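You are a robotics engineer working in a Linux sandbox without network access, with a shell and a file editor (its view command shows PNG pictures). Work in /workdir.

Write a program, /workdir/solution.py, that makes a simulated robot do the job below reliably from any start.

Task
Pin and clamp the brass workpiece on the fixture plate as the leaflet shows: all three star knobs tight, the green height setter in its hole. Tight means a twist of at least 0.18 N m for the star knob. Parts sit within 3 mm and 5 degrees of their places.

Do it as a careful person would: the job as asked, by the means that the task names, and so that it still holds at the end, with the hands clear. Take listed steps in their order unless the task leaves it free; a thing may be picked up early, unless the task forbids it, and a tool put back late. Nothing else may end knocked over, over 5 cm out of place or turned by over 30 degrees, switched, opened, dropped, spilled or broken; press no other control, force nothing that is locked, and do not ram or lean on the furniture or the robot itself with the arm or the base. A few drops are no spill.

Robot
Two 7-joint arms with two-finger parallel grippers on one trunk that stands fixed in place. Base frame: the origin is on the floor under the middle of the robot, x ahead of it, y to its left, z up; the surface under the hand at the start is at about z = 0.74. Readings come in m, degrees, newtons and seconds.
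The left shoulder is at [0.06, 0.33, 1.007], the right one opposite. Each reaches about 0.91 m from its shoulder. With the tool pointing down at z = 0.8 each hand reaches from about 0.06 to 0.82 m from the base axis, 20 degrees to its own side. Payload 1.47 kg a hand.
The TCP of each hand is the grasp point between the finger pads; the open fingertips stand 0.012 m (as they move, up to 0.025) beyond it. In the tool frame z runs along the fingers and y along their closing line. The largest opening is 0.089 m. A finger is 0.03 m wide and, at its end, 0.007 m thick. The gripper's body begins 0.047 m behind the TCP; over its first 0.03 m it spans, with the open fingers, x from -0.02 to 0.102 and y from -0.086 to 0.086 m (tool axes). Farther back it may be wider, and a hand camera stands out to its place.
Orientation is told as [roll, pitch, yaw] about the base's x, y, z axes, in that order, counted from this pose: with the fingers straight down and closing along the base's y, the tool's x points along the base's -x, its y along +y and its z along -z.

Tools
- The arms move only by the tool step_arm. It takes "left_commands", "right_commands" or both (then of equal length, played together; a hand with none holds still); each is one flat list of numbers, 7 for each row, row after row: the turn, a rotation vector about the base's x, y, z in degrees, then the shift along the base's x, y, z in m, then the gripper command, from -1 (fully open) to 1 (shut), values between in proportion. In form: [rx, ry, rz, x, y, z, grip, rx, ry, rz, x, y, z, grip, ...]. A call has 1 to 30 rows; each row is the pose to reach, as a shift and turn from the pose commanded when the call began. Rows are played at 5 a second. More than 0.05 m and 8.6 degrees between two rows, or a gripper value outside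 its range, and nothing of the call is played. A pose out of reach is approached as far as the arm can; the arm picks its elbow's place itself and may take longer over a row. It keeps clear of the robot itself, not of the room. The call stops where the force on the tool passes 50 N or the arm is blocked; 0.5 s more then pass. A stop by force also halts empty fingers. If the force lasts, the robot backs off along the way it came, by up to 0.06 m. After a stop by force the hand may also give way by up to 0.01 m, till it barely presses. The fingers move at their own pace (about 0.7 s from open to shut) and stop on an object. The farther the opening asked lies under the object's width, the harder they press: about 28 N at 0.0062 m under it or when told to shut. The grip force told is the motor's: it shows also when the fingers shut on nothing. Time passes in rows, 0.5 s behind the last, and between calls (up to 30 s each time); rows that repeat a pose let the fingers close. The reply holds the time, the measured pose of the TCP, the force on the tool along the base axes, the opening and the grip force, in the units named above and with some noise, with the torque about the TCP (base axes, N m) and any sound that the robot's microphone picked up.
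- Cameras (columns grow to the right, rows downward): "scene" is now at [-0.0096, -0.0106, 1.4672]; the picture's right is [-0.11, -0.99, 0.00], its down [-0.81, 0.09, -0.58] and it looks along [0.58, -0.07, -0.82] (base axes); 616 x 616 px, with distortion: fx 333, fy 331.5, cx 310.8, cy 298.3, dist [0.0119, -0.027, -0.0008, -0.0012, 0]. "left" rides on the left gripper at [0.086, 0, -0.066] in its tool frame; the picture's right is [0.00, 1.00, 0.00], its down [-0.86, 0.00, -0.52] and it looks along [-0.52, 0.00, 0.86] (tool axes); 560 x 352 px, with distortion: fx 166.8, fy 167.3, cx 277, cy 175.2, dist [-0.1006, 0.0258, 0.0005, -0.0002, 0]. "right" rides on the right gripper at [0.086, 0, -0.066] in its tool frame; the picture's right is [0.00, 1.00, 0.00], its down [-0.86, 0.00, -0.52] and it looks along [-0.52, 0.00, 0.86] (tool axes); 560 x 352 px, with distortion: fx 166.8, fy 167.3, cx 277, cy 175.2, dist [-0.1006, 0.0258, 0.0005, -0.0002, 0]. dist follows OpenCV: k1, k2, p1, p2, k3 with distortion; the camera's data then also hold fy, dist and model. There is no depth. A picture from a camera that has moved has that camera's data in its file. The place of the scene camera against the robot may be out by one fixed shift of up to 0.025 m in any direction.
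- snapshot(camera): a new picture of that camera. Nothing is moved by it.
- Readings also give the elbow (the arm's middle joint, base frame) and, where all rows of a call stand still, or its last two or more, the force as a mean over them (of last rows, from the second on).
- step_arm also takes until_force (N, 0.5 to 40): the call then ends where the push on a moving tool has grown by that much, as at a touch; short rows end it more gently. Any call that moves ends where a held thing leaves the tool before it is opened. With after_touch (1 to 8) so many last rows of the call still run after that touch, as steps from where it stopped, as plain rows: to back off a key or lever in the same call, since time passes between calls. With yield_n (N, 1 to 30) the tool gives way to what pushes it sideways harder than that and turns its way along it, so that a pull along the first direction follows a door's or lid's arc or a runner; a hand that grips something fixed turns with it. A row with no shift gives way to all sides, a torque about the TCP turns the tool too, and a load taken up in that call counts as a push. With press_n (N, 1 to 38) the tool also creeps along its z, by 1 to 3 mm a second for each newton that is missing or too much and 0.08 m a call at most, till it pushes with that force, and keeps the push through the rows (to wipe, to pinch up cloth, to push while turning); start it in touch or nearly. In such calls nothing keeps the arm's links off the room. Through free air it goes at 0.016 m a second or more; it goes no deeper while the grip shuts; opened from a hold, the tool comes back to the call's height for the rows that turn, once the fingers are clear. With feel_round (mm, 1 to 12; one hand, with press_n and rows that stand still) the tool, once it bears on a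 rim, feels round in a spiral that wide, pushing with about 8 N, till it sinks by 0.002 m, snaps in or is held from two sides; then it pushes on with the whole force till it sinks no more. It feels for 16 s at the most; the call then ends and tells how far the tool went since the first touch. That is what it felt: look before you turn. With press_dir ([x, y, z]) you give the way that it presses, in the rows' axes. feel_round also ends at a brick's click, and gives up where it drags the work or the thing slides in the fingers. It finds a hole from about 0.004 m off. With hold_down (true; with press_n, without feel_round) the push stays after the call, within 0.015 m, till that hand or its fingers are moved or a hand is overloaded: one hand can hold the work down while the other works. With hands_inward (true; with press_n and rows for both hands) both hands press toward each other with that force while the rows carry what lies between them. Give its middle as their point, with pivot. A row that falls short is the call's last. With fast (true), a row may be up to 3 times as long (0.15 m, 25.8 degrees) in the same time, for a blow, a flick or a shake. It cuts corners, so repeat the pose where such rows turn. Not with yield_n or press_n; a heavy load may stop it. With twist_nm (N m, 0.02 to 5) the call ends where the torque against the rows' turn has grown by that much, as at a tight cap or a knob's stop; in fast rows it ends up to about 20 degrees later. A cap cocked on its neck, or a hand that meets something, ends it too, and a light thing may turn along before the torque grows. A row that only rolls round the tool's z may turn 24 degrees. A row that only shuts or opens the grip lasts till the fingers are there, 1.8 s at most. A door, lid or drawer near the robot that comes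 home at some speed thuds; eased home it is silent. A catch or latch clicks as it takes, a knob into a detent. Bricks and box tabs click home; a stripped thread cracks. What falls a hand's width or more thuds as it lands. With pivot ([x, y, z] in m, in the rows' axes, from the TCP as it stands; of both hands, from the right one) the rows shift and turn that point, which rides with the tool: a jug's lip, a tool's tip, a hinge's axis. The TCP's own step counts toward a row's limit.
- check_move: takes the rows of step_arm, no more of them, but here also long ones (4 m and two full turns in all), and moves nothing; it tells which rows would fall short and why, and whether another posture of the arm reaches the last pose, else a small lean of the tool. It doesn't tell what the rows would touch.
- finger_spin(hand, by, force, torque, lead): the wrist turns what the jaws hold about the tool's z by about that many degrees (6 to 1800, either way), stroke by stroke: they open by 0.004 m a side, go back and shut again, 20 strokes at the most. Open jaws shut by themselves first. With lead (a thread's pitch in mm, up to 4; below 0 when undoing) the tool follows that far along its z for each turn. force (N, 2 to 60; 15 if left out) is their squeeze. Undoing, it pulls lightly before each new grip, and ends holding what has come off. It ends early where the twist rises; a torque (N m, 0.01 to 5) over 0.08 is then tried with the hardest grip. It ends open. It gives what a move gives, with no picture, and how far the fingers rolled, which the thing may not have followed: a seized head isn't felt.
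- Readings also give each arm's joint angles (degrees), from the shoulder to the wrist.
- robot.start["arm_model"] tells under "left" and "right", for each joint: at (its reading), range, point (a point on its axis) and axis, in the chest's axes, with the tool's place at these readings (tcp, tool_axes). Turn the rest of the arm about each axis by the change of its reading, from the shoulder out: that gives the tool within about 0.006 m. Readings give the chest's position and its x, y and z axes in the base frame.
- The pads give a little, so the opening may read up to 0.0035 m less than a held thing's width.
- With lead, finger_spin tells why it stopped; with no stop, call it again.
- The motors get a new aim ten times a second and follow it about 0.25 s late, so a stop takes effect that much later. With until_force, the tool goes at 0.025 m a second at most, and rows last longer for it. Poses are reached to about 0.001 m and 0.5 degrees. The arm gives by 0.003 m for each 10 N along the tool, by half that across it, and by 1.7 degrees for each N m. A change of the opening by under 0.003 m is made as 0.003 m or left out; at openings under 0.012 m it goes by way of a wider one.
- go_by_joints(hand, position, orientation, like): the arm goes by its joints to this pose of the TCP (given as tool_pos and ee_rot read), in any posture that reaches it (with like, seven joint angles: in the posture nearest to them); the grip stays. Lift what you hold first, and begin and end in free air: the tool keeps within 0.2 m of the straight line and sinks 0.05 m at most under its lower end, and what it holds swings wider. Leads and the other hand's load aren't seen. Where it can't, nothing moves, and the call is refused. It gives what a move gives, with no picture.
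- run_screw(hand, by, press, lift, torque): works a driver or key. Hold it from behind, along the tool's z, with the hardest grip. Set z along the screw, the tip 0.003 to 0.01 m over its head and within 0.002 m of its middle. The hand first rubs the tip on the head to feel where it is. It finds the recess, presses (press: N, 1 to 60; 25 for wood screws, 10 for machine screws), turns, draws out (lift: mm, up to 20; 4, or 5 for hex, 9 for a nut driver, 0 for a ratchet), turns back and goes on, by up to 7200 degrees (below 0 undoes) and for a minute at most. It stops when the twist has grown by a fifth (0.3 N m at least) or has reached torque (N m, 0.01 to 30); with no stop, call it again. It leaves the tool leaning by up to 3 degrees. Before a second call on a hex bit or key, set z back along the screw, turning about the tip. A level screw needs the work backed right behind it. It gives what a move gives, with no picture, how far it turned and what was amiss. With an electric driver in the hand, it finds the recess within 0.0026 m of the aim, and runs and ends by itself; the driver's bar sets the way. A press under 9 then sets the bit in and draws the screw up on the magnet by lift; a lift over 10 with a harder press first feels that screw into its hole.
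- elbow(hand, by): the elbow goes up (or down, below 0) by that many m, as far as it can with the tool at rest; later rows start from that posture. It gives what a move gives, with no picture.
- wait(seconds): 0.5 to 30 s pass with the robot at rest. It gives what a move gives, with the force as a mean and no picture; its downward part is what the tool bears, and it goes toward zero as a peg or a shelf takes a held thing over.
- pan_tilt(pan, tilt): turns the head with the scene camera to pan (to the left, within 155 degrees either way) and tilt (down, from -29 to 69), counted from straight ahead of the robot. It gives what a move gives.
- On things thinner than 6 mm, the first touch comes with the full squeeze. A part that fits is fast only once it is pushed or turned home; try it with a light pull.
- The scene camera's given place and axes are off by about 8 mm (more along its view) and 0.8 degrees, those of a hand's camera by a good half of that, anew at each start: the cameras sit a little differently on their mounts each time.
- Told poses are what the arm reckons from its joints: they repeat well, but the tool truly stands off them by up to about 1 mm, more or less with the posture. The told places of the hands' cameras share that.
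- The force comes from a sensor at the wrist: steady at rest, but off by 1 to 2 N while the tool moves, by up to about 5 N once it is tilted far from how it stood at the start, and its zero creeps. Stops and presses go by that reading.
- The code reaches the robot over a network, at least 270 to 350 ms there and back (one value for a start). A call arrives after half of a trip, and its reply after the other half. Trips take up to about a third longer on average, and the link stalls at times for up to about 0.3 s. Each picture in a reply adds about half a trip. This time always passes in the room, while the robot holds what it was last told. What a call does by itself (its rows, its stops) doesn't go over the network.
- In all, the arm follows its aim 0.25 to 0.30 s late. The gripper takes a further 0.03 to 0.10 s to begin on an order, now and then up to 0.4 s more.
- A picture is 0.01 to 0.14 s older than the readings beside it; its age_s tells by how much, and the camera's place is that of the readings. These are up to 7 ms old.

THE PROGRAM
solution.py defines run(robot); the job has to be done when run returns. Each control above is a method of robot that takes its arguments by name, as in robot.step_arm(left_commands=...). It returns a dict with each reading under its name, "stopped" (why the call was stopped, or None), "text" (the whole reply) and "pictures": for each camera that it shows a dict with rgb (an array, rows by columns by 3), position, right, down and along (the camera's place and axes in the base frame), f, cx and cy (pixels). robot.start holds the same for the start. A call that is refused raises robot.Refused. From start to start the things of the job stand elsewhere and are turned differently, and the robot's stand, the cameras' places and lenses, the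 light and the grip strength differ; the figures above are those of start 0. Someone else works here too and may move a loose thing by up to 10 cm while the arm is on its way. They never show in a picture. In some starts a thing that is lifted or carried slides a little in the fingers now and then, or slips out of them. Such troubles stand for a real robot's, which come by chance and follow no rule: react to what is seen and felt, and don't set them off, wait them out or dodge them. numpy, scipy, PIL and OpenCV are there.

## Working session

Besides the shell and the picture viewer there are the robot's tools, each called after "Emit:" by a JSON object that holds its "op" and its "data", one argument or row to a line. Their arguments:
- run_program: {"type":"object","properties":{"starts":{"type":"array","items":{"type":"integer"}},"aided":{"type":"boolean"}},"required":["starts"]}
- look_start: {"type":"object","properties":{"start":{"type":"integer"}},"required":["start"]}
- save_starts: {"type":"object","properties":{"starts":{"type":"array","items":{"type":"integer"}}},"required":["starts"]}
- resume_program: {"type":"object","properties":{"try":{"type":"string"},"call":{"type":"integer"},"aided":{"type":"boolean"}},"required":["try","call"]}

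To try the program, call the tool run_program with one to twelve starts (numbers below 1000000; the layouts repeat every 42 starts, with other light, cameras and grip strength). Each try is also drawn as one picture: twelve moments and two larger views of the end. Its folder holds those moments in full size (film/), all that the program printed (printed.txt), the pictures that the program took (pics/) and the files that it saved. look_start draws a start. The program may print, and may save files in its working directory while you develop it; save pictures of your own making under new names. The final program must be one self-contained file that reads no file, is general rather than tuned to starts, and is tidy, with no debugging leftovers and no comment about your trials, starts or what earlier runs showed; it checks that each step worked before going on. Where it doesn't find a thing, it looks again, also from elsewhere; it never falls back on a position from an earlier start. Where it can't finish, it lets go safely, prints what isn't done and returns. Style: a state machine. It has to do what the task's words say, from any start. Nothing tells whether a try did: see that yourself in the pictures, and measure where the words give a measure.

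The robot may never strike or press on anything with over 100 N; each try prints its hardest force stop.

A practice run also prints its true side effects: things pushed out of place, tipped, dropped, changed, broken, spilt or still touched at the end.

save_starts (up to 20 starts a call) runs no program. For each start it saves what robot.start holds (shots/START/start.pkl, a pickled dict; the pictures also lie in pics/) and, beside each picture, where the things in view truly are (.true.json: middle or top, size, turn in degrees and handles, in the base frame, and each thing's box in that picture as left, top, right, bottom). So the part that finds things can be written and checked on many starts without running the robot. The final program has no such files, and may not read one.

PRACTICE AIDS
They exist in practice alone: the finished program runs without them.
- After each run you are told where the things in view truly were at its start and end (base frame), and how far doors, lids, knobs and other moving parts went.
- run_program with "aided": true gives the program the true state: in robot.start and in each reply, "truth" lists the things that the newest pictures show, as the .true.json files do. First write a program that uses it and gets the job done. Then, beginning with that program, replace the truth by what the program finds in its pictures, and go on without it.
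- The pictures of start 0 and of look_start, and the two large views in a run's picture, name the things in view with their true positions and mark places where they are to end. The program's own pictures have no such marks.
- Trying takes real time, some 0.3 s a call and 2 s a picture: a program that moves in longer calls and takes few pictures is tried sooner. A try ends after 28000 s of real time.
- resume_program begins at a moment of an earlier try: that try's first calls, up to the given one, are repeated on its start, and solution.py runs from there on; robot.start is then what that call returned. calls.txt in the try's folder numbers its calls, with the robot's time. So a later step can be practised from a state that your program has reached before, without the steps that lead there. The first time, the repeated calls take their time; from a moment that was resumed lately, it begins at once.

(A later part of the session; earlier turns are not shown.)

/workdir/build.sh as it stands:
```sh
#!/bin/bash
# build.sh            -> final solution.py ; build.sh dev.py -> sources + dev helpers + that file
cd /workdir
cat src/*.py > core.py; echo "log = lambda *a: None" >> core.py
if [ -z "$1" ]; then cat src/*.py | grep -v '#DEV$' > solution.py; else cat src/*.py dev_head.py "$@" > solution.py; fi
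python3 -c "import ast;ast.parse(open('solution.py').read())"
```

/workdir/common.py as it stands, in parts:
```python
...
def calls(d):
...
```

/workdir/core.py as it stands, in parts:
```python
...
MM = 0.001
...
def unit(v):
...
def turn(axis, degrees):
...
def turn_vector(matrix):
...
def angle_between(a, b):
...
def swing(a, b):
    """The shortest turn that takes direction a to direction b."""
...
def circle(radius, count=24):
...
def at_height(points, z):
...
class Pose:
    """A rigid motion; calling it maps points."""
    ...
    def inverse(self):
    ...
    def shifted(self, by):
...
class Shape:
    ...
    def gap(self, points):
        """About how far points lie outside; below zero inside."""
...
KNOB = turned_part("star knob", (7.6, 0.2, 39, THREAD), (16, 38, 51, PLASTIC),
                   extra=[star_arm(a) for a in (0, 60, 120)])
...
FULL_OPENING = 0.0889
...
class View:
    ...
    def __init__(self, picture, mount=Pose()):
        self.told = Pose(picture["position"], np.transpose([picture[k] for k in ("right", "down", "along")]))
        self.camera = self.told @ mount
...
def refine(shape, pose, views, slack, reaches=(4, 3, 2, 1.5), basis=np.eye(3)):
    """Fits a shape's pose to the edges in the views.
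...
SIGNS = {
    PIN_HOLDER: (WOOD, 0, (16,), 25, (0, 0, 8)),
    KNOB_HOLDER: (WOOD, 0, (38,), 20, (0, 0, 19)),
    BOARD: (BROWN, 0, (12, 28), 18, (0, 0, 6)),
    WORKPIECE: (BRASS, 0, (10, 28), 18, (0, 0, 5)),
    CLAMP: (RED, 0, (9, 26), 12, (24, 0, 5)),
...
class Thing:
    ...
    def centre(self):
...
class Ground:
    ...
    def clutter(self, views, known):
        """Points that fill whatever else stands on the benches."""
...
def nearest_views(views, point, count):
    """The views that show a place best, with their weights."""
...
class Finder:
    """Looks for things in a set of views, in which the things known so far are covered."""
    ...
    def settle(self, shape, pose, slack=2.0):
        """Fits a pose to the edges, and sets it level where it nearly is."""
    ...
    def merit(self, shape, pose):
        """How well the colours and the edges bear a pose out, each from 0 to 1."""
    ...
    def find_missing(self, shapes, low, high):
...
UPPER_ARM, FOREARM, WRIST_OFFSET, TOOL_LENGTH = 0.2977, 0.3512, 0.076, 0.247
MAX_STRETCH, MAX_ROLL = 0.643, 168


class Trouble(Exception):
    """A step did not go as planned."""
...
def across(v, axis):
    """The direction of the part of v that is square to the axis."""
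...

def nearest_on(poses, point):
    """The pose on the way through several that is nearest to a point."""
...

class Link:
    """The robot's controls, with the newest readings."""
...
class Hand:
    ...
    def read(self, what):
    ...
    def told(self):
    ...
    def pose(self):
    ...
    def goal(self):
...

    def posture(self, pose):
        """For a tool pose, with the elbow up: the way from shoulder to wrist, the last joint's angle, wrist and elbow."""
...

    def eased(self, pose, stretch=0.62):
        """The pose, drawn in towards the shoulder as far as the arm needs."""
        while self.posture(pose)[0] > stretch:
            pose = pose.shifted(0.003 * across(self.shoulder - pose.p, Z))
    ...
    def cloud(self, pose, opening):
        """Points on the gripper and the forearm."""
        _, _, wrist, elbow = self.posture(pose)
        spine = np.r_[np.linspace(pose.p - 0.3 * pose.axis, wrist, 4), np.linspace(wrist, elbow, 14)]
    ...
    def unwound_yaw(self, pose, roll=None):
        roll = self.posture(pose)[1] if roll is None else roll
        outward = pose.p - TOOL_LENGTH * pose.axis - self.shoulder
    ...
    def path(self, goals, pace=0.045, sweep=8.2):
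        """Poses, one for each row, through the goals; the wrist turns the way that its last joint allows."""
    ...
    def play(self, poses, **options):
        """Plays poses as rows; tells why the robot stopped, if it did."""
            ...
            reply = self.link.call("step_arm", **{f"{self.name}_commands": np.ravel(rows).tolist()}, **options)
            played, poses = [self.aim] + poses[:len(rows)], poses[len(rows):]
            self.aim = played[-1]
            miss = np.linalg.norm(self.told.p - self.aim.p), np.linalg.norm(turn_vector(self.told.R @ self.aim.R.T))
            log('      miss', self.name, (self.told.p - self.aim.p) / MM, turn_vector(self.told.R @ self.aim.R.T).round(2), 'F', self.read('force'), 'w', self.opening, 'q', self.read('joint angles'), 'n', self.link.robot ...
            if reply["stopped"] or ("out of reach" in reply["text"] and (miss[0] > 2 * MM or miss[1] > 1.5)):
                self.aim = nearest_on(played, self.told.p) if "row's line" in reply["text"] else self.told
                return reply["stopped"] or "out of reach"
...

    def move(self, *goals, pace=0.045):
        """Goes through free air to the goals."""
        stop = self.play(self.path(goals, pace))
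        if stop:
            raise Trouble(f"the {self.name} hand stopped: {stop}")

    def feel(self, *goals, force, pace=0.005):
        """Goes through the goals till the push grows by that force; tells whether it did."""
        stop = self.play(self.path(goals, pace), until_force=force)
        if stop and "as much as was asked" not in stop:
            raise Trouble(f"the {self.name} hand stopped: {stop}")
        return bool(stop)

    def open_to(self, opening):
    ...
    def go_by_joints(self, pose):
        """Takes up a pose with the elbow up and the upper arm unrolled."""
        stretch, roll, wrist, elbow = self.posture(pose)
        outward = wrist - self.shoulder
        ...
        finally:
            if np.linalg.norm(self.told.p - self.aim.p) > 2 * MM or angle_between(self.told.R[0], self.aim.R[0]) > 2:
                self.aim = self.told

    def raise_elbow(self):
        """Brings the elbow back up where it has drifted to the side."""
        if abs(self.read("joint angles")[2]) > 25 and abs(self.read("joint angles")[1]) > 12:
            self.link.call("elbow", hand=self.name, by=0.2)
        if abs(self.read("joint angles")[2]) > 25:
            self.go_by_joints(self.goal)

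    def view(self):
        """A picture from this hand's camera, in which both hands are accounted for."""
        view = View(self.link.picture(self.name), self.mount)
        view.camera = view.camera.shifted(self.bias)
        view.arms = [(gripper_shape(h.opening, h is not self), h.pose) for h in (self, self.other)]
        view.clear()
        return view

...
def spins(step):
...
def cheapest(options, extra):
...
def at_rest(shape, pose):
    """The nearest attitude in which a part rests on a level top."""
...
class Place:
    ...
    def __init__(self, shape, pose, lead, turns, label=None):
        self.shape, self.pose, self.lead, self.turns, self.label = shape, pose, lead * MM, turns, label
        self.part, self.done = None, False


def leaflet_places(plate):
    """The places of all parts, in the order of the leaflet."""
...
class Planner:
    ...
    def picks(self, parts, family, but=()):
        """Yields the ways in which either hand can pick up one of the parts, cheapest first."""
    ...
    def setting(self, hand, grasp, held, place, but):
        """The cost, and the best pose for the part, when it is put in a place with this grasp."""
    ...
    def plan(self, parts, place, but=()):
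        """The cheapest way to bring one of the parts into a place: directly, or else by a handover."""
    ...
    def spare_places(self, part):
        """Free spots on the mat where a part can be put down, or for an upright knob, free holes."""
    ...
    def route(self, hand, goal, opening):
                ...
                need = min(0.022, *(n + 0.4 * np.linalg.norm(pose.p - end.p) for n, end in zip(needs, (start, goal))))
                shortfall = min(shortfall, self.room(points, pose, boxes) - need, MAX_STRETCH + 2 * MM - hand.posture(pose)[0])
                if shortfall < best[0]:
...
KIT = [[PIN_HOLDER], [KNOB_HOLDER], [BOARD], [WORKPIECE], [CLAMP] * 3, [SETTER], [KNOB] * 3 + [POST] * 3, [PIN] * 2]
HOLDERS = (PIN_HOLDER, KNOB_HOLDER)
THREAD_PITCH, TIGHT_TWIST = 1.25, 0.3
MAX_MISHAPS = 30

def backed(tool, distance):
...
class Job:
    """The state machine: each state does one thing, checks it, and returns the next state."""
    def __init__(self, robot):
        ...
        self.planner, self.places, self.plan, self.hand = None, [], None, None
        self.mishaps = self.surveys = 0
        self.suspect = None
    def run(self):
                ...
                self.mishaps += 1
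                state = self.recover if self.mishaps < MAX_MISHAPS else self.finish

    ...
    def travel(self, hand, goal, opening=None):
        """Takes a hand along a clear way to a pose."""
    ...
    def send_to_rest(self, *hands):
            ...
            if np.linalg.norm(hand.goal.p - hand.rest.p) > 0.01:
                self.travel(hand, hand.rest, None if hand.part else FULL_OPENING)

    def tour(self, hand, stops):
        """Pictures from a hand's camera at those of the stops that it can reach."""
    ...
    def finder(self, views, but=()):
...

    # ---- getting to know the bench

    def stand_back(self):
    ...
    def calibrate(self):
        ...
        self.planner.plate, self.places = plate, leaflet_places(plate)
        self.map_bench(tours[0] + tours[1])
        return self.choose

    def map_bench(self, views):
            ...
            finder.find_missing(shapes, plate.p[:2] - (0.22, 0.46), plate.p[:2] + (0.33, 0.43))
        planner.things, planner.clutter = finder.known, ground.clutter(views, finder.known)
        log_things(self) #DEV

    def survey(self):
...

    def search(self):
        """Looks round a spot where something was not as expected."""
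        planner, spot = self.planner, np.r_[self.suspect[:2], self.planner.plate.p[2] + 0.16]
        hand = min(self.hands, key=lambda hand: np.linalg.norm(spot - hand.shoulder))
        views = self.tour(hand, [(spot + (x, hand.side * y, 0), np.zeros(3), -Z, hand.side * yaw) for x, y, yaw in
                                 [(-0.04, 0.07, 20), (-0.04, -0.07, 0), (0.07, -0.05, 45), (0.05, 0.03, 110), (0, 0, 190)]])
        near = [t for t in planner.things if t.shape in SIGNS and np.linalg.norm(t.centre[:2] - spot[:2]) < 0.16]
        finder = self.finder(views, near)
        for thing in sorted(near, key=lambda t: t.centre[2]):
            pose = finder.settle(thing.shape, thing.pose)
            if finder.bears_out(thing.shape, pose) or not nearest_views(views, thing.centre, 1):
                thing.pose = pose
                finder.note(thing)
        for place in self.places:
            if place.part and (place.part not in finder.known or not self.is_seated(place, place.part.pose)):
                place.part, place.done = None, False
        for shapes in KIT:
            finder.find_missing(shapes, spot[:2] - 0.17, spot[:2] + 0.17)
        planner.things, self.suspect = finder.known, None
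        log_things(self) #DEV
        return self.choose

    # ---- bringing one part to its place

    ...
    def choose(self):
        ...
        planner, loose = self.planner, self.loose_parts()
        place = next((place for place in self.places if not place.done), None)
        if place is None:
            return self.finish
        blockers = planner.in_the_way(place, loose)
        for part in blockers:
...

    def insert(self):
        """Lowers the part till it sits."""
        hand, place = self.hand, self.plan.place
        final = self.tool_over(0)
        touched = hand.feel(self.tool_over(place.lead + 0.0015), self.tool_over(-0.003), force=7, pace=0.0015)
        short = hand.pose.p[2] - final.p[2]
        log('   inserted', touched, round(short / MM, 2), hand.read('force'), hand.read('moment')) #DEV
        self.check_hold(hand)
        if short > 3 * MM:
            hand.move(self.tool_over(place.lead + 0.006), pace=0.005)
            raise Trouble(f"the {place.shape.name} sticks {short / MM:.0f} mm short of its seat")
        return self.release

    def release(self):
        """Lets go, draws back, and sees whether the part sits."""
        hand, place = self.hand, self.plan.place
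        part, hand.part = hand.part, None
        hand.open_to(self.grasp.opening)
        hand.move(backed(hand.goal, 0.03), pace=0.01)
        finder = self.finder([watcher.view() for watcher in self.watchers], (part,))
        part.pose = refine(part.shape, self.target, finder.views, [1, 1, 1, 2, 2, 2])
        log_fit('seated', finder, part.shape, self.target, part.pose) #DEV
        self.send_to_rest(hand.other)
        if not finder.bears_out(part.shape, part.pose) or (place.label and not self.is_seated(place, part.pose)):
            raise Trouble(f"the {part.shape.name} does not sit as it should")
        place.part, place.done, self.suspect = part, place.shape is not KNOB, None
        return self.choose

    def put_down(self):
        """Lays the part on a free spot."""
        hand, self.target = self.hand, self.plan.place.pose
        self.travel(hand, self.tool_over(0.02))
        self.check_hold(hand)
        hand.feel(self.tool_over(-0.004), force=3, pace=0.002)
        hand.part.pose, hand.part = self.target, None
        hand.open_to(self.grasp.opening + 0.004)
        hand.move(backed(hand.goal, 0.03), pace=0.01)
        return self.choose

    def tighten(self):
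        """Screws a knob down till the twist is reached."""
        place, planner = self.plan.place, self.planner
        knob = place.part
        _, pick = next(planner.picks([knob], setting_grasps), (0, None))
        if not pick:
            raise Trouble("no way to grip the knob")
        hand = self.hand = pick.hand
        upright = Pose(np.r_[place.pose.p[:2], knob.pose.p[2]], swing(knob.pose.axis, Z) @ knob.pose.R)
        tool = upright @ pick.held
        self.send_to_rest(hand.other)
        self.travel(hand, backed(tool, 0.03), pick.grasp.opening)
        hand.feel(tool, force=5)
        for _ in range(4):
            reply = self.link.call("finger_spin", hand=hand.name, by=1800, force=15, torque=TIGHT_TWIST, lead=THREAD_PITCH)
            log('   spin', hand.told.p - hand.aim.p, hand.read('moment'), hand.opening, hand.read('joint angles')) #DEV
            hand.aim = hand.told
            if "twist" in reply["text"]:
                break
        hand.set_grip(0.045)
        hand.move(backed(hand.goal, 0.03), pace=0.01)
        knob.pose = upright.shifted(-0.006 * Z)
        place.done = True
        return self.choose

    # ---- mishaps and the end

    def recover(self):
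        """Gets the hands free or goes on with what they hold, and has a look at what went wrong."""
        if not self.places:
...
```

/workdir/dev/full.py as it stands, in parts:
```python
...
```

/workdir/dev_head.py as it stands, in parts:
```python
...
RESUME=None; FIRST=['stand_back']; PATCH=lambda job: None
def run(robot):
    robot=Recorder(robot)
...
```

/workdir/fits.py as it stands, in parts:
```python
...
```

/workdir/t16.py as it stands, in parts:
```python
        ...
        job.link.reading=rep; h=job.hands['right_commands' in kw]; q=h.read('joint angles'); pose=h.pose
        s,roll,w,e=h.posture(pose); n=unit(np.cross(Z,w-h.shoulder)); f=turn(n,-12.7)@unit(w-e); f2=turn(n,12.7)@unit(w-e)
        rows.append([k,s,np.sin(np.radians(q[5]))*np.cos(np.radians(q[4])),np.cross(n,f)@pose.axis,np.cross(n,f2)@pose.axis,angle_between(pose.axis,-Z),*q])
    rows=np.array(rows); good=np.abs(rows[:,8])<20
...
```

```bash
cd /workdir && python3 - <<'E'
from sub import *
between('d','def nearest_on','class Link:','')
sub('d','''            played, poses = [self.aim] + poses[:len(rows)], poses[len(rows):]
            self.aim = played[-1]
''','''            self.aim, poses = poses[len(rows) - 1], poses[len(rows):]
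''')
sub('d','''            miss = np.linalg.norm(self.told.p - self.aim.p), np.linalg.norm(turn_vector(self.told.R @ self.aim.R.T))
''','')
sub('d','''("out of reach" in reply["text"] and (miss[0] > 2 * MM or miss[1] > 1.5)):''','''("out of reach" in reply["text"] and self.misses(2 * MM, 1.5)):''')
sub('d','''nearest_on(played, self.told.p) if "row's line" in reply["text"] else self.told''','self.told')
sub('d','MAX_STRETCH, MAX_ROLL = 0.643, 168\n','''MAX_STRETCH, MAX_ROLL = 0.643, 168
Posture = collections.namedtuple("Posture", "stretch roll bend wrist elbow")
''')
between('d','    def posture(self','    def eased','''    def misses(self, way, degrees):
        """Whether the tool stands farther than this from where it was sent."""
        return (np.linalg.norm(self.told.p - self.aim.p) > way
                or np.linalg.norm(turn_vector(self.told.R @ self.aim.R.T)) > degrees)

    def posture(self, pose):
        """The arm for a tool pose, with the elbow up. Bend is the sine of the wrist's bend below the forearm."""
        behind = pose.p - TOOL_LENGTH * pose.axis
        elbow = self.shoulder + 0.2 * Z
        for _ in range(3):
            inward = across(elbow - behind, pose.axis)
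            wrist = behind + WRIST_OFFSET * inward
            stretch, line = np.linalg.norm(wrist - self.shoulder), unit(wrist - self.shoulder)
            along = min(0.999 * UPPER_ARM, (stretch ** 2 + UPPER_ARM ** 2 - FOREARM ** 2) / (2 * stretch))
            elbow = self.shoulder + along * line + np.sqrt(abs(UPPER_ARM ** 2 - along ** 2)) * across(Z, line)
        x, y, _ = inward @ pose.R
        forearm = unit(wrist - elbow)
        bend = (0.975 * across(line, forearm) * np.sign(line @ across(self.shoulder - wrist, forearm)) - 0.22 * forearm) @ pose.axis
        return Posture(stretch, self.side * np.degrees(np.arctan2(-y, -x)), bend, wrist, elbow)

    def strain(self, pose):
        """What a pose costs the arm; infinite where it is out of reach."""
        stretch, roll, bend, _, _ = self.posture(pose)
        if not 0.28 < stretch < MAX_STRETCH or abs(roll) > MAX_ROLL or bend < 0.05:
            return np.inf
        return (stretch ** 2 + (max(0, stretch - 0.61) / 0.025) ** 2 + (max(0, 0.42 - stretch) / 0.07) ** 2
                + max(0, abs(roll) - 135) / 30 + max(0, 0.3 - bend) / 0.2)

''')
sub('d','(0.975 * across(line, forearm) * np.sign(line @ across(self.shoulder - wrist, forearm)) - 0.22 * forearm)','(0.975 * across(-line, forearm) - 0.22 * forearm)')
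sub('d','while self.posture(pose)[0] > stretch','while self.posture(pose).stretch > stretch')
sub('d','_, _, wrist, elbow = self.posture(pose)','*_, wrist, elbow = self.posture(pose)')
sub('d','self.posture(pose)[1] if','self.posture(pose).roll if')
sub('d','stretch, roll, wrist, elbow = self.posture(pose)','_, roll, _, wrist, elbow = self.posture(pose)')
sub('d','''            if np.linalg.norm(self.told.p - self.aim.p) > 2 * MM or angle_between(self.told.R[0], self.aim.R[0]) > 2:
''','''            if self.misses(2 * MM, 2):
''')
between('d','    def move(self','    def feel','''    def move(self, *goals, pace=0.045):
        """Goes through free air to the goals, and once more to the last if it has ended beside it."""
        stop = self.play(self.path(goals, pace))
        if not stop and self.misses(0.9 * MM, 0.8):
            stop = self.play([self.goal])
        if not stop and self.misses(0.9 * MM, 0.8):
            self.aim = self.told
            stop = self.play(self.path(goals[-1:], 0.005))
        if stop:
            raise Trouble(f"the {self.name} hand stopped: {stop}")

''')
between('d','    def raise_elbow','    def view','''    def raise_elbow(self):
        """Brings the elbow back up where it has drifted to the side."""
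        _, lift, twist, *_ = self.read("joint angles")
        if abs(twist) > 25 and abs(lift) > 12:
            self.link.call("elbow", hand=self.name, by=0.2)

    def untangle(self):
        """Returns to the usual posture; the tool has to be well clear of everything."""
        self.raise_elbow()
        _, _, twist, _, forearm, wrist, _ = self.read("joint angles")
        if abs(twist) > 25 or abs(forearm) > 90 or wrist < 0:
            self.go_by_joints(self.goal)

''')
sub('e','MAX_STRETCH + 2 * MM - hand.posture(pose)[0])','MAX_STRETCH + 2 * MM - hand.posture(pose).stretch)')
sub('f','''                self.travel(hand, hand.rest, None if hand.part else FULL_OPENING)
''','''                self.travel(hand, hand.rest, None if hand.part else FULL_OPENING)
                hand.untangle()
''')
between('f','    def insert(self','    def release','''    def insert(self):
        """Lowers the part in short, soft steps till it sits; where it rests on a rim, it circles ever wider."""
        hand, place = self.hand, self.plan.place
        line, radius = self.tool_over(0), 0
        hand.move(self.tool_over(place.lead + 0.002))
        while True:
            short = hand.pose.p[2] - line.p[2]
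            aim = line.shifted(max(short - 3.5 * MM, -4 * MM) * Z)
            ring = at_height(circle(radius, 8 + round(3 * radius / MM)), 0) if radius else []
            stop = hand.play([aim.shifted(offset) for offset in ring] + [aim])
            left = hand.pose.p[2] - line.p[2]
            log('   step', round(radius / MM, 1), ((hand.pose.p - line.p) / MM).round(1), hand.read('force')) #DEV
            self.check_hold(hand)
            if short - left > 1.2 * MM and not stop:
                line, radius = line.shifted(bool(radius) * (hand.pose.p - line.p) * (1, 1, 0)), 0
            elif left < 1.5 * MM or (left < 3 * MM and radius):
                hand.play([line.shifted(left * Z)])
                return self.release
            elif radius < 2.5 * MM and not stop:
                radius += 0.7 * MM
            else:
                hand.move(line.shifted((place.lead + 0.006) * Z), pace=0.005)
                raise Trouble(f"the {place.shape.name} sticks {left / MM:.0f} mm short of its seat")

''')
E
sed -i 's/s,roll,w,e=h.posture(pose)/s,roll,b,w,e=h.posture(pose)/; s/np.cross(n,f)@pose.axis/b/' t16.py; python3 t16.py | head -4
cat > dev/x2.py <<'E'

RESUME=('011_start1',491,'finish')
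def finish(self):
    for place in self.places[10:13]:
        knob=place.part; hand=min(self.hands,key=lambda h:np.linalg.norm(h.shoulder-knob.centre))
        self.send_to_rest(hand.other)
        _, pick = next(p for p in self.planner.picks([knob], setting_grasps) if p[1].hand is hand)
        tool=knob.pose@pick.held
        self.travel(hand, backed(tool, 0.03), pick.grasp.opening)
        f=self.finder([hand.view()],(knob,)); best=max((refine(KNOB,knob.pose@Pose(R=turn(Z,a)),f.views,[.7,.7,1,.3,.3,8]) for a in range(-30,30,10)),key=lambda p:f.merit(KNOB,p)[1])
        log_fit('knob',f,KNOB,knob.pose,best)
        tool=Pose(tool.p,(best@pick.held).R); tool=Pose(tool.p,swing(tool.axis,-Z)@tool.R)
        hand.move(backed(tool,.03),tool,pace=.01); hand.open_to(0); hand.play([hand.goal]*3)
        log('X gripped',hand.opening,hand.read('moment'),hand.read('force'),hand.read('joint angles'))
        t0=hand.goal
        for a in (1,2,3,4,5,6,8,10,12,14,0):
            hand.play([Pose(t0.p,turn(Z,-a)@t0.R)]*3); log('X',a,turn_vector(hand.pose.R@t0.R.T).round(1),hand.read('moment'),hand.opening)
            if abs(hand.read('moment')[2])>.5: break
        hand.play([t0]); hand.open_to(.045); hand.move(backed(hand.goal,.03),pace=.01)
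Job.finish=finish
E
./build.sh dev/x2.py
```

```text
-0.0013829990814224757 -0.001907785595893885
[[  61.      0.32   -0.19   -0.2    -0.2    55.    -44.7   -53.8    99.    150.8   -15.3   -11.4   -95.2 ]
 [ 184.      0.38   -0.46   -0.3    -0.3    54.8   128.7   -47.8  -102.5   138.   -146.2    33.7   -73.4 ]
 [ 215.      0.37   -0.29   -0.38   -0.38   55.1    11.7    18.8    24.4   128.3   143.8    21.     15.6 ]
```

Emit:
{"op": "resume_program", "data": {
  "try": "011_start1",
  "call": 491
}}

```text
start 1: the program ran to its end; ended at 1410 s after 64 calls; force stops 0; side effects: none; picture: runs/014_start1/film.png
truly, at the start (base frame, m): dowel pin middle [0.533, 0.169, 0.758], turned -73.0 degrees; dowel pin middle [0.493, 0.157, 0.758], turned 85.0 degrees; brown spoil board middle [0.536, -0.365, 0.746], turned 63.0 degrees; brass workpiece middle [0.416, -0.261, 0.745], turned -9.0 degrees; black heel post middle [0.719, 0.306, 0.761], turned -106.0 degrees; red strap clamp middle [0.407, 0.199, 0.745], turned 158.0 degrees; black heel post middle [0.674, -0.051, 0.761], turned 123.0 degrees; red strap clamp middle [0.389, 0.123, 0.745], turned 157.0 degrees; black heel post middle [0.452, 0.319, 0.761], turned 20.0 degrees; red strap clamp middle [0.414, 0.035, 0.745], turned -130.0 degrees; green height setter middle [0.684, 0.056, 0.755], turned 42.0 degrees; star knob middle [0.456, -0.173, 0.754], turned 121.0 degrees; star knob middle [0.558, -0.214, 0.754], turned 140.0 degrees; star knob middle [0.437, -0.349, 0.754], turned -63.0 degrees; knob holder middle [0.633, -0.26, 0.759], turned -90.0 degrees; tallest rib middle [0.44, -0.506, 0.807], turned -90.0 degrees
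truly, at the end (base frame, m): dowel pin middle [0.543, 0.015, 0.762], turned -75.0 degrees; dowel pin middle [0.543, -0.035, 0.762], turned -109.0 degrees; brown spoil board middle [0.543, -0.01, 0.762], turned -90.0 degrees; brass workpiece middle [0.543, -0.01, 0.773], turned -90.0 degrees; red strap clamp middle [0.592, -0.011, 0.783], turned 180.0 degrees; black heel post middle [0.618, -0.01, 0.766], turned -52.0 degrees; red strap clamp middle [0.543, -0.084, 0.783], turned 91.0 degrees; black heel post middle [0.543, -0.11, 0.766], turned 19.0 degrees; red strap clamp middle [0.544, 0.064, 0.783], turned -89.0 degrees; green height setter middle [0.618, -0.085, 0.76], turned -160.0 degrees; star knob middle [0.507, -0.174, 0.75], turned 112.0 degrees; star knob middle [0.543, 0.065, 0.782], turned 149.0 degrees; star knob middle [0.543, -0.085, 0.782], turned 68.0 degrees; knob holder middle [0.633, -0.26, 0.759], turned -90.0 degrees; clamping leaflet middle [0.832, -0.03, 0.873], turned -87.0 degrees; silver thumb nut middle [0.57, 0.64, 0.748], turned -90.0 degrees
t 1409.6 cpu 4
```

```bash
cd /workdir && ./lg.sh 014_start1; python3 fits.py 014_start1 2>/dev/null; ls runs/014_start1
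```

```text
STATE finish 1294.1 491 2
 fit 1 knob star knob [ 0.28 -0.4 -0.87] [0.01 0.05 0.28] merit [-0.5 0.21] [0.21]
X gripped 0.0 [ 0.02 -0.02 0.02] [-0.1 0. 0.2] [22.9 38.3 10.2 87.8 -7.8 54.4 81.8]
X 1 [ 0.1 -0.1 -0.9] [ 0.04 -0.01 0.02] 0.0
X 2 [ 0.1 -0.1 -1.9] [ 0.09 -0.05 0.03] 0.0
X 3 [ 0.1 -0.1 -2.9] [ 0.07 -0.05 0.02] 0.0
X 4 [ 0.1 -0.1 -3.9] [ 0.05 -0.02 0.02] 0.0
X 5 [ 0.1 -0.1 -4.9] [ 0.05 -0.01 0.02] 0.0
X 6 [ 0.1 -0.2 -5.9] [ 0.08 -0.03 0. ] 0.0
X 8 [ 0.1 -0.2 -8.1] [ 0.04 -0.03 0.02] 0.0
X 10 [ 0.1 -0.2 -10. ] [ 0.06 -0.05 0.01] 0.0
X 12 [ 0.1 -0.2 -12. ] [ 0.01 -0.06 0.01] 0.0
X 14 [ 0.1 -0.2 -14. ] [ 0.01 -0.02 0.01] 0.0
X 0 [ 0.1 -0.1 -0.1] [ 0.05 -0.05 0.02] 0.0
 fit 2 knob star knob [-0.61 0.36 0.66] [ 0.02 -0.04 -29.21] merit [0.02 0.64] [0.64]
X gripped 0.0283 [-0.01 0.09 0. ] [-2.4 0.8 0.3] [ 9.4 27.4 21.6 107.5 -13.3 47.6 -52.3]
X 1 [ 0. 0.1 -0.3] [-0.01 0.04 0.22] 0.0283
X 2 [ 0. 0.1 -1.5] [-0.07 0.04 0.26] 0.0283
X 3 [ 0. 0.1 -2.2] [-0.08 0.06 0.23] 0.0283
X 4 [ 0. 0.1 -3.5] [-0.07 0.04 0.27] 0.0283
X 5 [ 0. 0.1 -4.3] [0. 0.02 0.29] 0.0283
X 6 [ 0. 0.1 -5.2] [-0.01 -0.08 0.26] 0.0283
X 8 [ 0. 0.2 -7.4] [-0.06 0.13 0.31] 0.0283
X 10 [ 0. 0.2 -9.2] [-0.13 0.01 0.34] 0.0283
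X 12 [ 0. 0.2 -11.3] [-0.07 0.07 0.31] 0.0283
X 14 [ 0. 0.3 -13.3] [ 0.02 -0.13 0.31] 0.0283
X 0 [ 0. 0.1 -0.3] [ 0.02 0.08 -0.23] 0.0281
 fit 3 knob star knob [ 0.05 -0.3 0.58] [ 0.01 -0. -35.72] merit [-0.14 0.64] [0.64]
X gripped 0.0283 [0.07 0.07 0.01] [-2. 0.2 0.8] [ 15.2 24.4 12.6 110.3 -6.8 46.2 -37.2]
X 1 [ 0.2 0.1 -0.7] [0.05 0.17 0.24] 0.0281
X 2 [ 0.2 0.1 -1.3] [ 0.05 -0.04 0.28] 0.0281
X 3 [ 0.2 0.1 -2.3] [ 0.08 -0.03 0.31] 0.0281
X 4 [ 0.1 0.2 -3.3] [ 0.08 -0.14 0.37] 0.0283
X 5 [ 0.1 0.3 -4.3] [0.02 0. 0.34] 0.0283
X 6 [ 0.2 0.1 -5.3] [0.1 0.11 0.37] 0.0283
X 8 [ 0.1 0.2 -7.3] [ 0.09 -0.02 0.41] 0.0283
X 10 [ 0.1 0.3 -9.1] [ 0.03 -0.02 0.44] 0.0283
X 12 [ 0.2 -0. -10.9] [0.03 0.1 0.46] 0.0283
X 14 [ 0.2 0.1 -12.8] [ 0.05 -0.04 0.55] 0.0283
calls.pkl
calls.txt
ck
film
film.png
fit_001.png
fit_002.png
fit_003.png
log.txt
pics
printed.txt
solution.py
```

```bash
cd /workdir && python3 - <<'E'
from common import *
c=calls('011_start1')
r=[x for x in c if x[0]=='finger_spin'][1][2]; print({k:v for k,v in r.items() if not k.startswith(('left','right','chest','text','head'))})
from sub import *
sub('e','self.part, self.done = None, False\n','self.part, self.done, self.checked, self.turned = None, False, False, 0\n')
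sub('f','THREAD_PITCH, TIGHT_TWIST = 1.25, 0.3\n','THREAD_PITCH, THREAD_TRAVEL = 1.5, 6\nSNUG_TWIST, TIGHT_TWIST = 0.25, 0.35\n')
sub('f','self.mishaps = self.surveys = 0','self.mishaps = self.retries = self.surveys = 0')
sub('f','state = self.recover if self.mishaps < MAX_MISHAPS else self.finish','state = self.recover if self.mishaps < MAX_MISHAPS + 5 else self.finish')
between('f','    def search(self','    # ---- bringing','''    def search(self):
        """Looks round a spot where something was not as expected."""
        planner, spot = self.planner, np.r_[self.suspect[:2], self.planner.plate.p[2] + 0.16]
        hand = min(self.hands, key=lambda hand: np.linalg.norm(spot - hand.shoulder))
        views = self.tour(hand, [(spot + (x, hand.side * y, 0), np.zeros(3), -Z, hand.side * yaw) for x, y, yaw in
                                 [(-0.04, 0.07, 20), (-0.04, -0.07, 0), (0.07, -0.05, 45), (0.05, 0.03, 110), (0, 0, 190)]])
        finder, gone = self.finder(views), []
        for thing in self.movable_things():
            if np.linalg.norm(thing.centre[:2] - spot[:2]) < 0.16 and nearest_views(views, thing.centre, 1):
                thing.pose = finder.settle(thing.shape, thing.pose)
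                gone += [thing] * (finder.merit(thing.shape, thing.pose)[1] < 0.45)
        for place in self.places:
            if place.part in gone or (place.part and not self.is_seated(place, place.part.pose)):
                place.part, place.done = None, False
        finder = Finder(views, planner.ground, [t for t in planner.things if t not in gone])
        for shapes in KIT:
            finder.find_missing(shapes, spot[:2] - 0.17, spot[:2] + 0.17)
        planner.things, self.suspect = finder.known, None
        log_things(self) #DEV
        return self.survey if self.missing() > self.unseen else self.choose

''')
sub('f','''    # ---- getting to know the bench
''','''    def movable_things(self):
        """All but the parts that are screwed down or built upon."""
        placed = [place for place in self.places if place.part]
        fixed = [a.part for a, b in itertools.combinations(placed, 2) if a.shape.gap(a.pose.inverse(b.part.cloud)).min() < 3 * MM]
        fixed += [place.part for place in placed if place.turned]
        return [t for t in self.planner.things if t.shape in SIGNS and t not in fixed]

    def missing(self):
        return sum(map(len, KIT)) - sum(t.shape in SIGNS for t in self.planner.things)

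    # ---- getting to know the bench
''')
sub('f','''        self.map_bench(tours[0] + tours[1])
        return self.choose
''','''        self.map_bench(tours[0] + tours[1])
        return self.survey if self.unseen else self.choose
''')
sub('f','''        planner.things, planner.clutter = finder.known, ground.clutter(views, finder.known)
''','''        planner.things, planner.clutter = finder.known, ground.clutter(views, finder.known)
        self.unseen = self.missing()
''')
sub('f','self.mishaps = self.retries = self.surveys = 0','self.mishaps = self.retries = self.surveys = self.unseen = 0')
sub('f','''        place = next((place for place in self.places if not place.done), None)
        if place is None:
            return self.finish
''','''        knobs = [place for place in self.places if place.shape is KNOB]
        to_check = [place for place in knobs if not place.checked] * all(place.done for place in knobs)
        place = next(iter(to_check + [place for place in self.places if not place.done]), None)
        self.retries = 0
        if place is None or self.mishaps >= MAX_MISHAPS:
            return self.finish
''')
sub('f','place.part, place.done, self.suspect = part, place.shape is not KNOB, None','place.part, place.done, place.turned, self.suspect = part, place.shape is not KNOB, 0, None')
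between('f','    def put_down(self','def run(robot)','''    def put_down(self):
        """Lays the part on a free spot."""
        hand, self.target = self.hand, self.plan.place.pose
        self.travel(hand, self.tool_over(0.02))
        self.check_hold(hand)
        self.measure(hand, [hand.view()])
        hand.move(self.tool_over(0.008))
        hand.feel(self.tool_over(-0.005), force=2, pace=0.002)
        hand.part.pose, hand.part = self.target, None
        hand.open_to(self.grasp.opening + 0.004)
        hand.move(backed(hand.goal, 0.03), pace=0.01)
        return self.search if self.retries else self.choose

    # ---- the knobs

    def tighten(self):
        """Spins a knob down unless it is down already, and twists it tight."""
        place = self.plan.place
        knob, self.suspect = place.part, place.pose.p
        knob.pose = Pose(np.r_[place.pose.p[:2], knob.pose.p[2]], at_rest(KNOB, knob.pose))
        _, pick = next(self.planner.picks([knob], setting_grasps), (0, None))
        if not pick:
            raise Trouble("no way to grip the knob")
        hand, tool = pick.hand, knob.pose @ pick.held
        self.send_to_rest(hand.other)
        self.travel(hand, backed(tool, 0.03), pick.grasp.opening)
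        if hand.feel(tool, force=5):
            raise Trouble("the fingers met something on the way to the knob")
        snug = place.done
        for _ in range(6):
            if snug and self.twist(hand):
                break
            snug = self.spin(hand, place, 1080)
            depth = THREAD_TRAVEL * MM if snug else min(THREAD_TRAVEL, THREAD_PITCH * place.turned / 360) * MM
            rolls = [Pose(np.r_[tool.p[:2], place.pose.p[2] + pick.held.p[2] - depth],
                          swing(hand.pose.axis, tool.axis) @ hand.pose.R) @ spin for spin in spins(60)]
            hand.move(min(rolls, key=lambda pose: abs(hand.posture(pose).roll)))
            hand.raise_elbow()
        else:
            raise Trouble("the knob turns without getting tight")
        if place.turned < 180 * THREAD_TRAVEL / THREAD_PITCH:
            self.spin(hand, place, -place.turned - 120)
            raise Trouble("the knob jams before it is down")
        knob.pose = Pose(place.pose.p - THREAD_TRAVEL * MM * Z, at_rest(KNOB, hand.pose @ pick.held.inverse))
        hand.move(backed(hand.goal, 0.03), pace=0.01)
        for other in self.places:
            other.checked = other is place or (other.checked and place.done)
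        place.done, self.suspect = True, None
        return self.choose

    def spin(self, hand, place, degrees):
        """Turns a knob stroke by stroke; tells whether it has come to bear."""
        reply = self.link.call("finger_spin", hand=hand.name, by=degrees, force=15, lead=THREAD_PITCH * np.sign(degrees),
                               **({"torque": SNUG_TWIST} if degrees > 0 else {}))
        log('   spin', (hand.told.p - hand.aim.p) / MM, hand.read('moment'), hand.opening, hand.read('joint angles')) #DEV
        hand.aim, place.turned = hand.told, max(0, place.turned + np.copysign(reply["fingers rolled"], degrees))
        hand.open_to(KNOB_OPENING)
        return "twist" in reply["text"]

    def twist(self, hand):
        """Grips a knob and turns it on by small steps; tells whether the wrist, at rest, feels it to be tight."""
        start = hand.goal
        hand.play([start] * 3)
        unloaded = hand.read("moment")
        hand.open_to(0)
        for degrees in range(2, 50, 2):
            hand.play([start @ Pose(R=turn(Z, degrees))] * 3)
            tight = (unloaded - hand.read("moment")) @ start.axis >= TIGHT_TWIST
            if tight:
                break
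        log('   twist', degrees, hand.read('moment') - unloaded, hand.opening) #DEV
        hand.open_to(KNOB_OPENING)
        return tight

    # ---- mishaps and the end

    def recover(self):
        """Gets the hands free or goes on with what they hold, and has a look at what went wrong."""
        if not self.places:
            return self.stand_back
        self.planner.doubt = 1.5
        for hand in self.hands:
            if hand.part and not hand.holds:
                self.suspect = hand.pose.p
                self.planner.things.remove(hand.part)
                hand.part = None
            if not hand.part and hand.pose.p[2] < hand.rest.p[2] - 0.05:
                hand.open_to(max(hand.opening, 0.012) + 0.008)
                hand.play(hand.path([backed(hand.goal, 0.04)], 0.01))
        if not any(hand.part for hand in self.hands):
            return self.choose if self.suspect is None else self.search
        self.retries += 1
        self.send_to_rest(self.hand.other)
        if self.retries % 3 == 0 or self.mishaps >= MAX_MISHAPS:
            return self.give_back
        if self.plan.handover and self.hand is self.plan.pick.hand:
            return self.hand_over
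        return self.align if self.plan.place.lead else self.put_down

    def give_back(self):
        """Finds a spot for a part that cannot be brought to its place as it is held."""
        hand, pick, planner = self.hand, self.plan.pick, self.planner
        places = planner.spare_places(Thing(hand.part.shape, pick.pose if hand is pick.hand else Pose()))
        _, place = cheapest([(index / 20, place) for index, place in enumerate(places)],
                            lambda place: planner.setting(hand, self.grasp, hand.in_hand.inverse, place, (hand.part,))[0])
        if not place:
            raise Trouble(f"no spot to put the {hand.part.shape.name} down")
        self.plan = SimpleNamespace(pick=pick, handover=None, place=place)
        return self.align if place.lead else self.put_down

    def finish(self):
        """Lets go of anything still held, takes the hands away and tells what is left undone."""
        for hand in sorted(self.hands, key=lambda hand: bool(hand.part)):
            try:
                if hand.holds:
                    hand.feel(hand.goal.shifted((self.planner.plate.p[2] - hand.goal.p[2]) * Z), force=3)
                    hand.open_to(hand.opening + 0.012)
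                    hand.move(backed(hand.goal, 0.04), pace=0.01)
                hand.part = None
                if self.planner:
                    self.send_to_rest(hand)
            except Trouble as trouble:
                print(trouble)
        undone = [place.label for place in self.places or leaflet_places(Pose()) if not place.done]
        print("Not done: " + ", ".join(undone) if undone else "The set-up is complete.")


''')
sub('f','SNUG_TWIST, TIGHT_TWIST','KNOB_OPENING = 43 * MM\nSNUG_TWIST, TIGHT_TWIST')
E
echo "STOP=lambda job,name: job.mishaps>=8" > dev/full.py; ./build.sh dev/full.py
```

```text
{'stopped': 'the twist at the wrist rose to the torque asked for', 'clock': 906.8, 'fingers rolled': 462.0, 'strokes': 5, 'pictures': {}}
```

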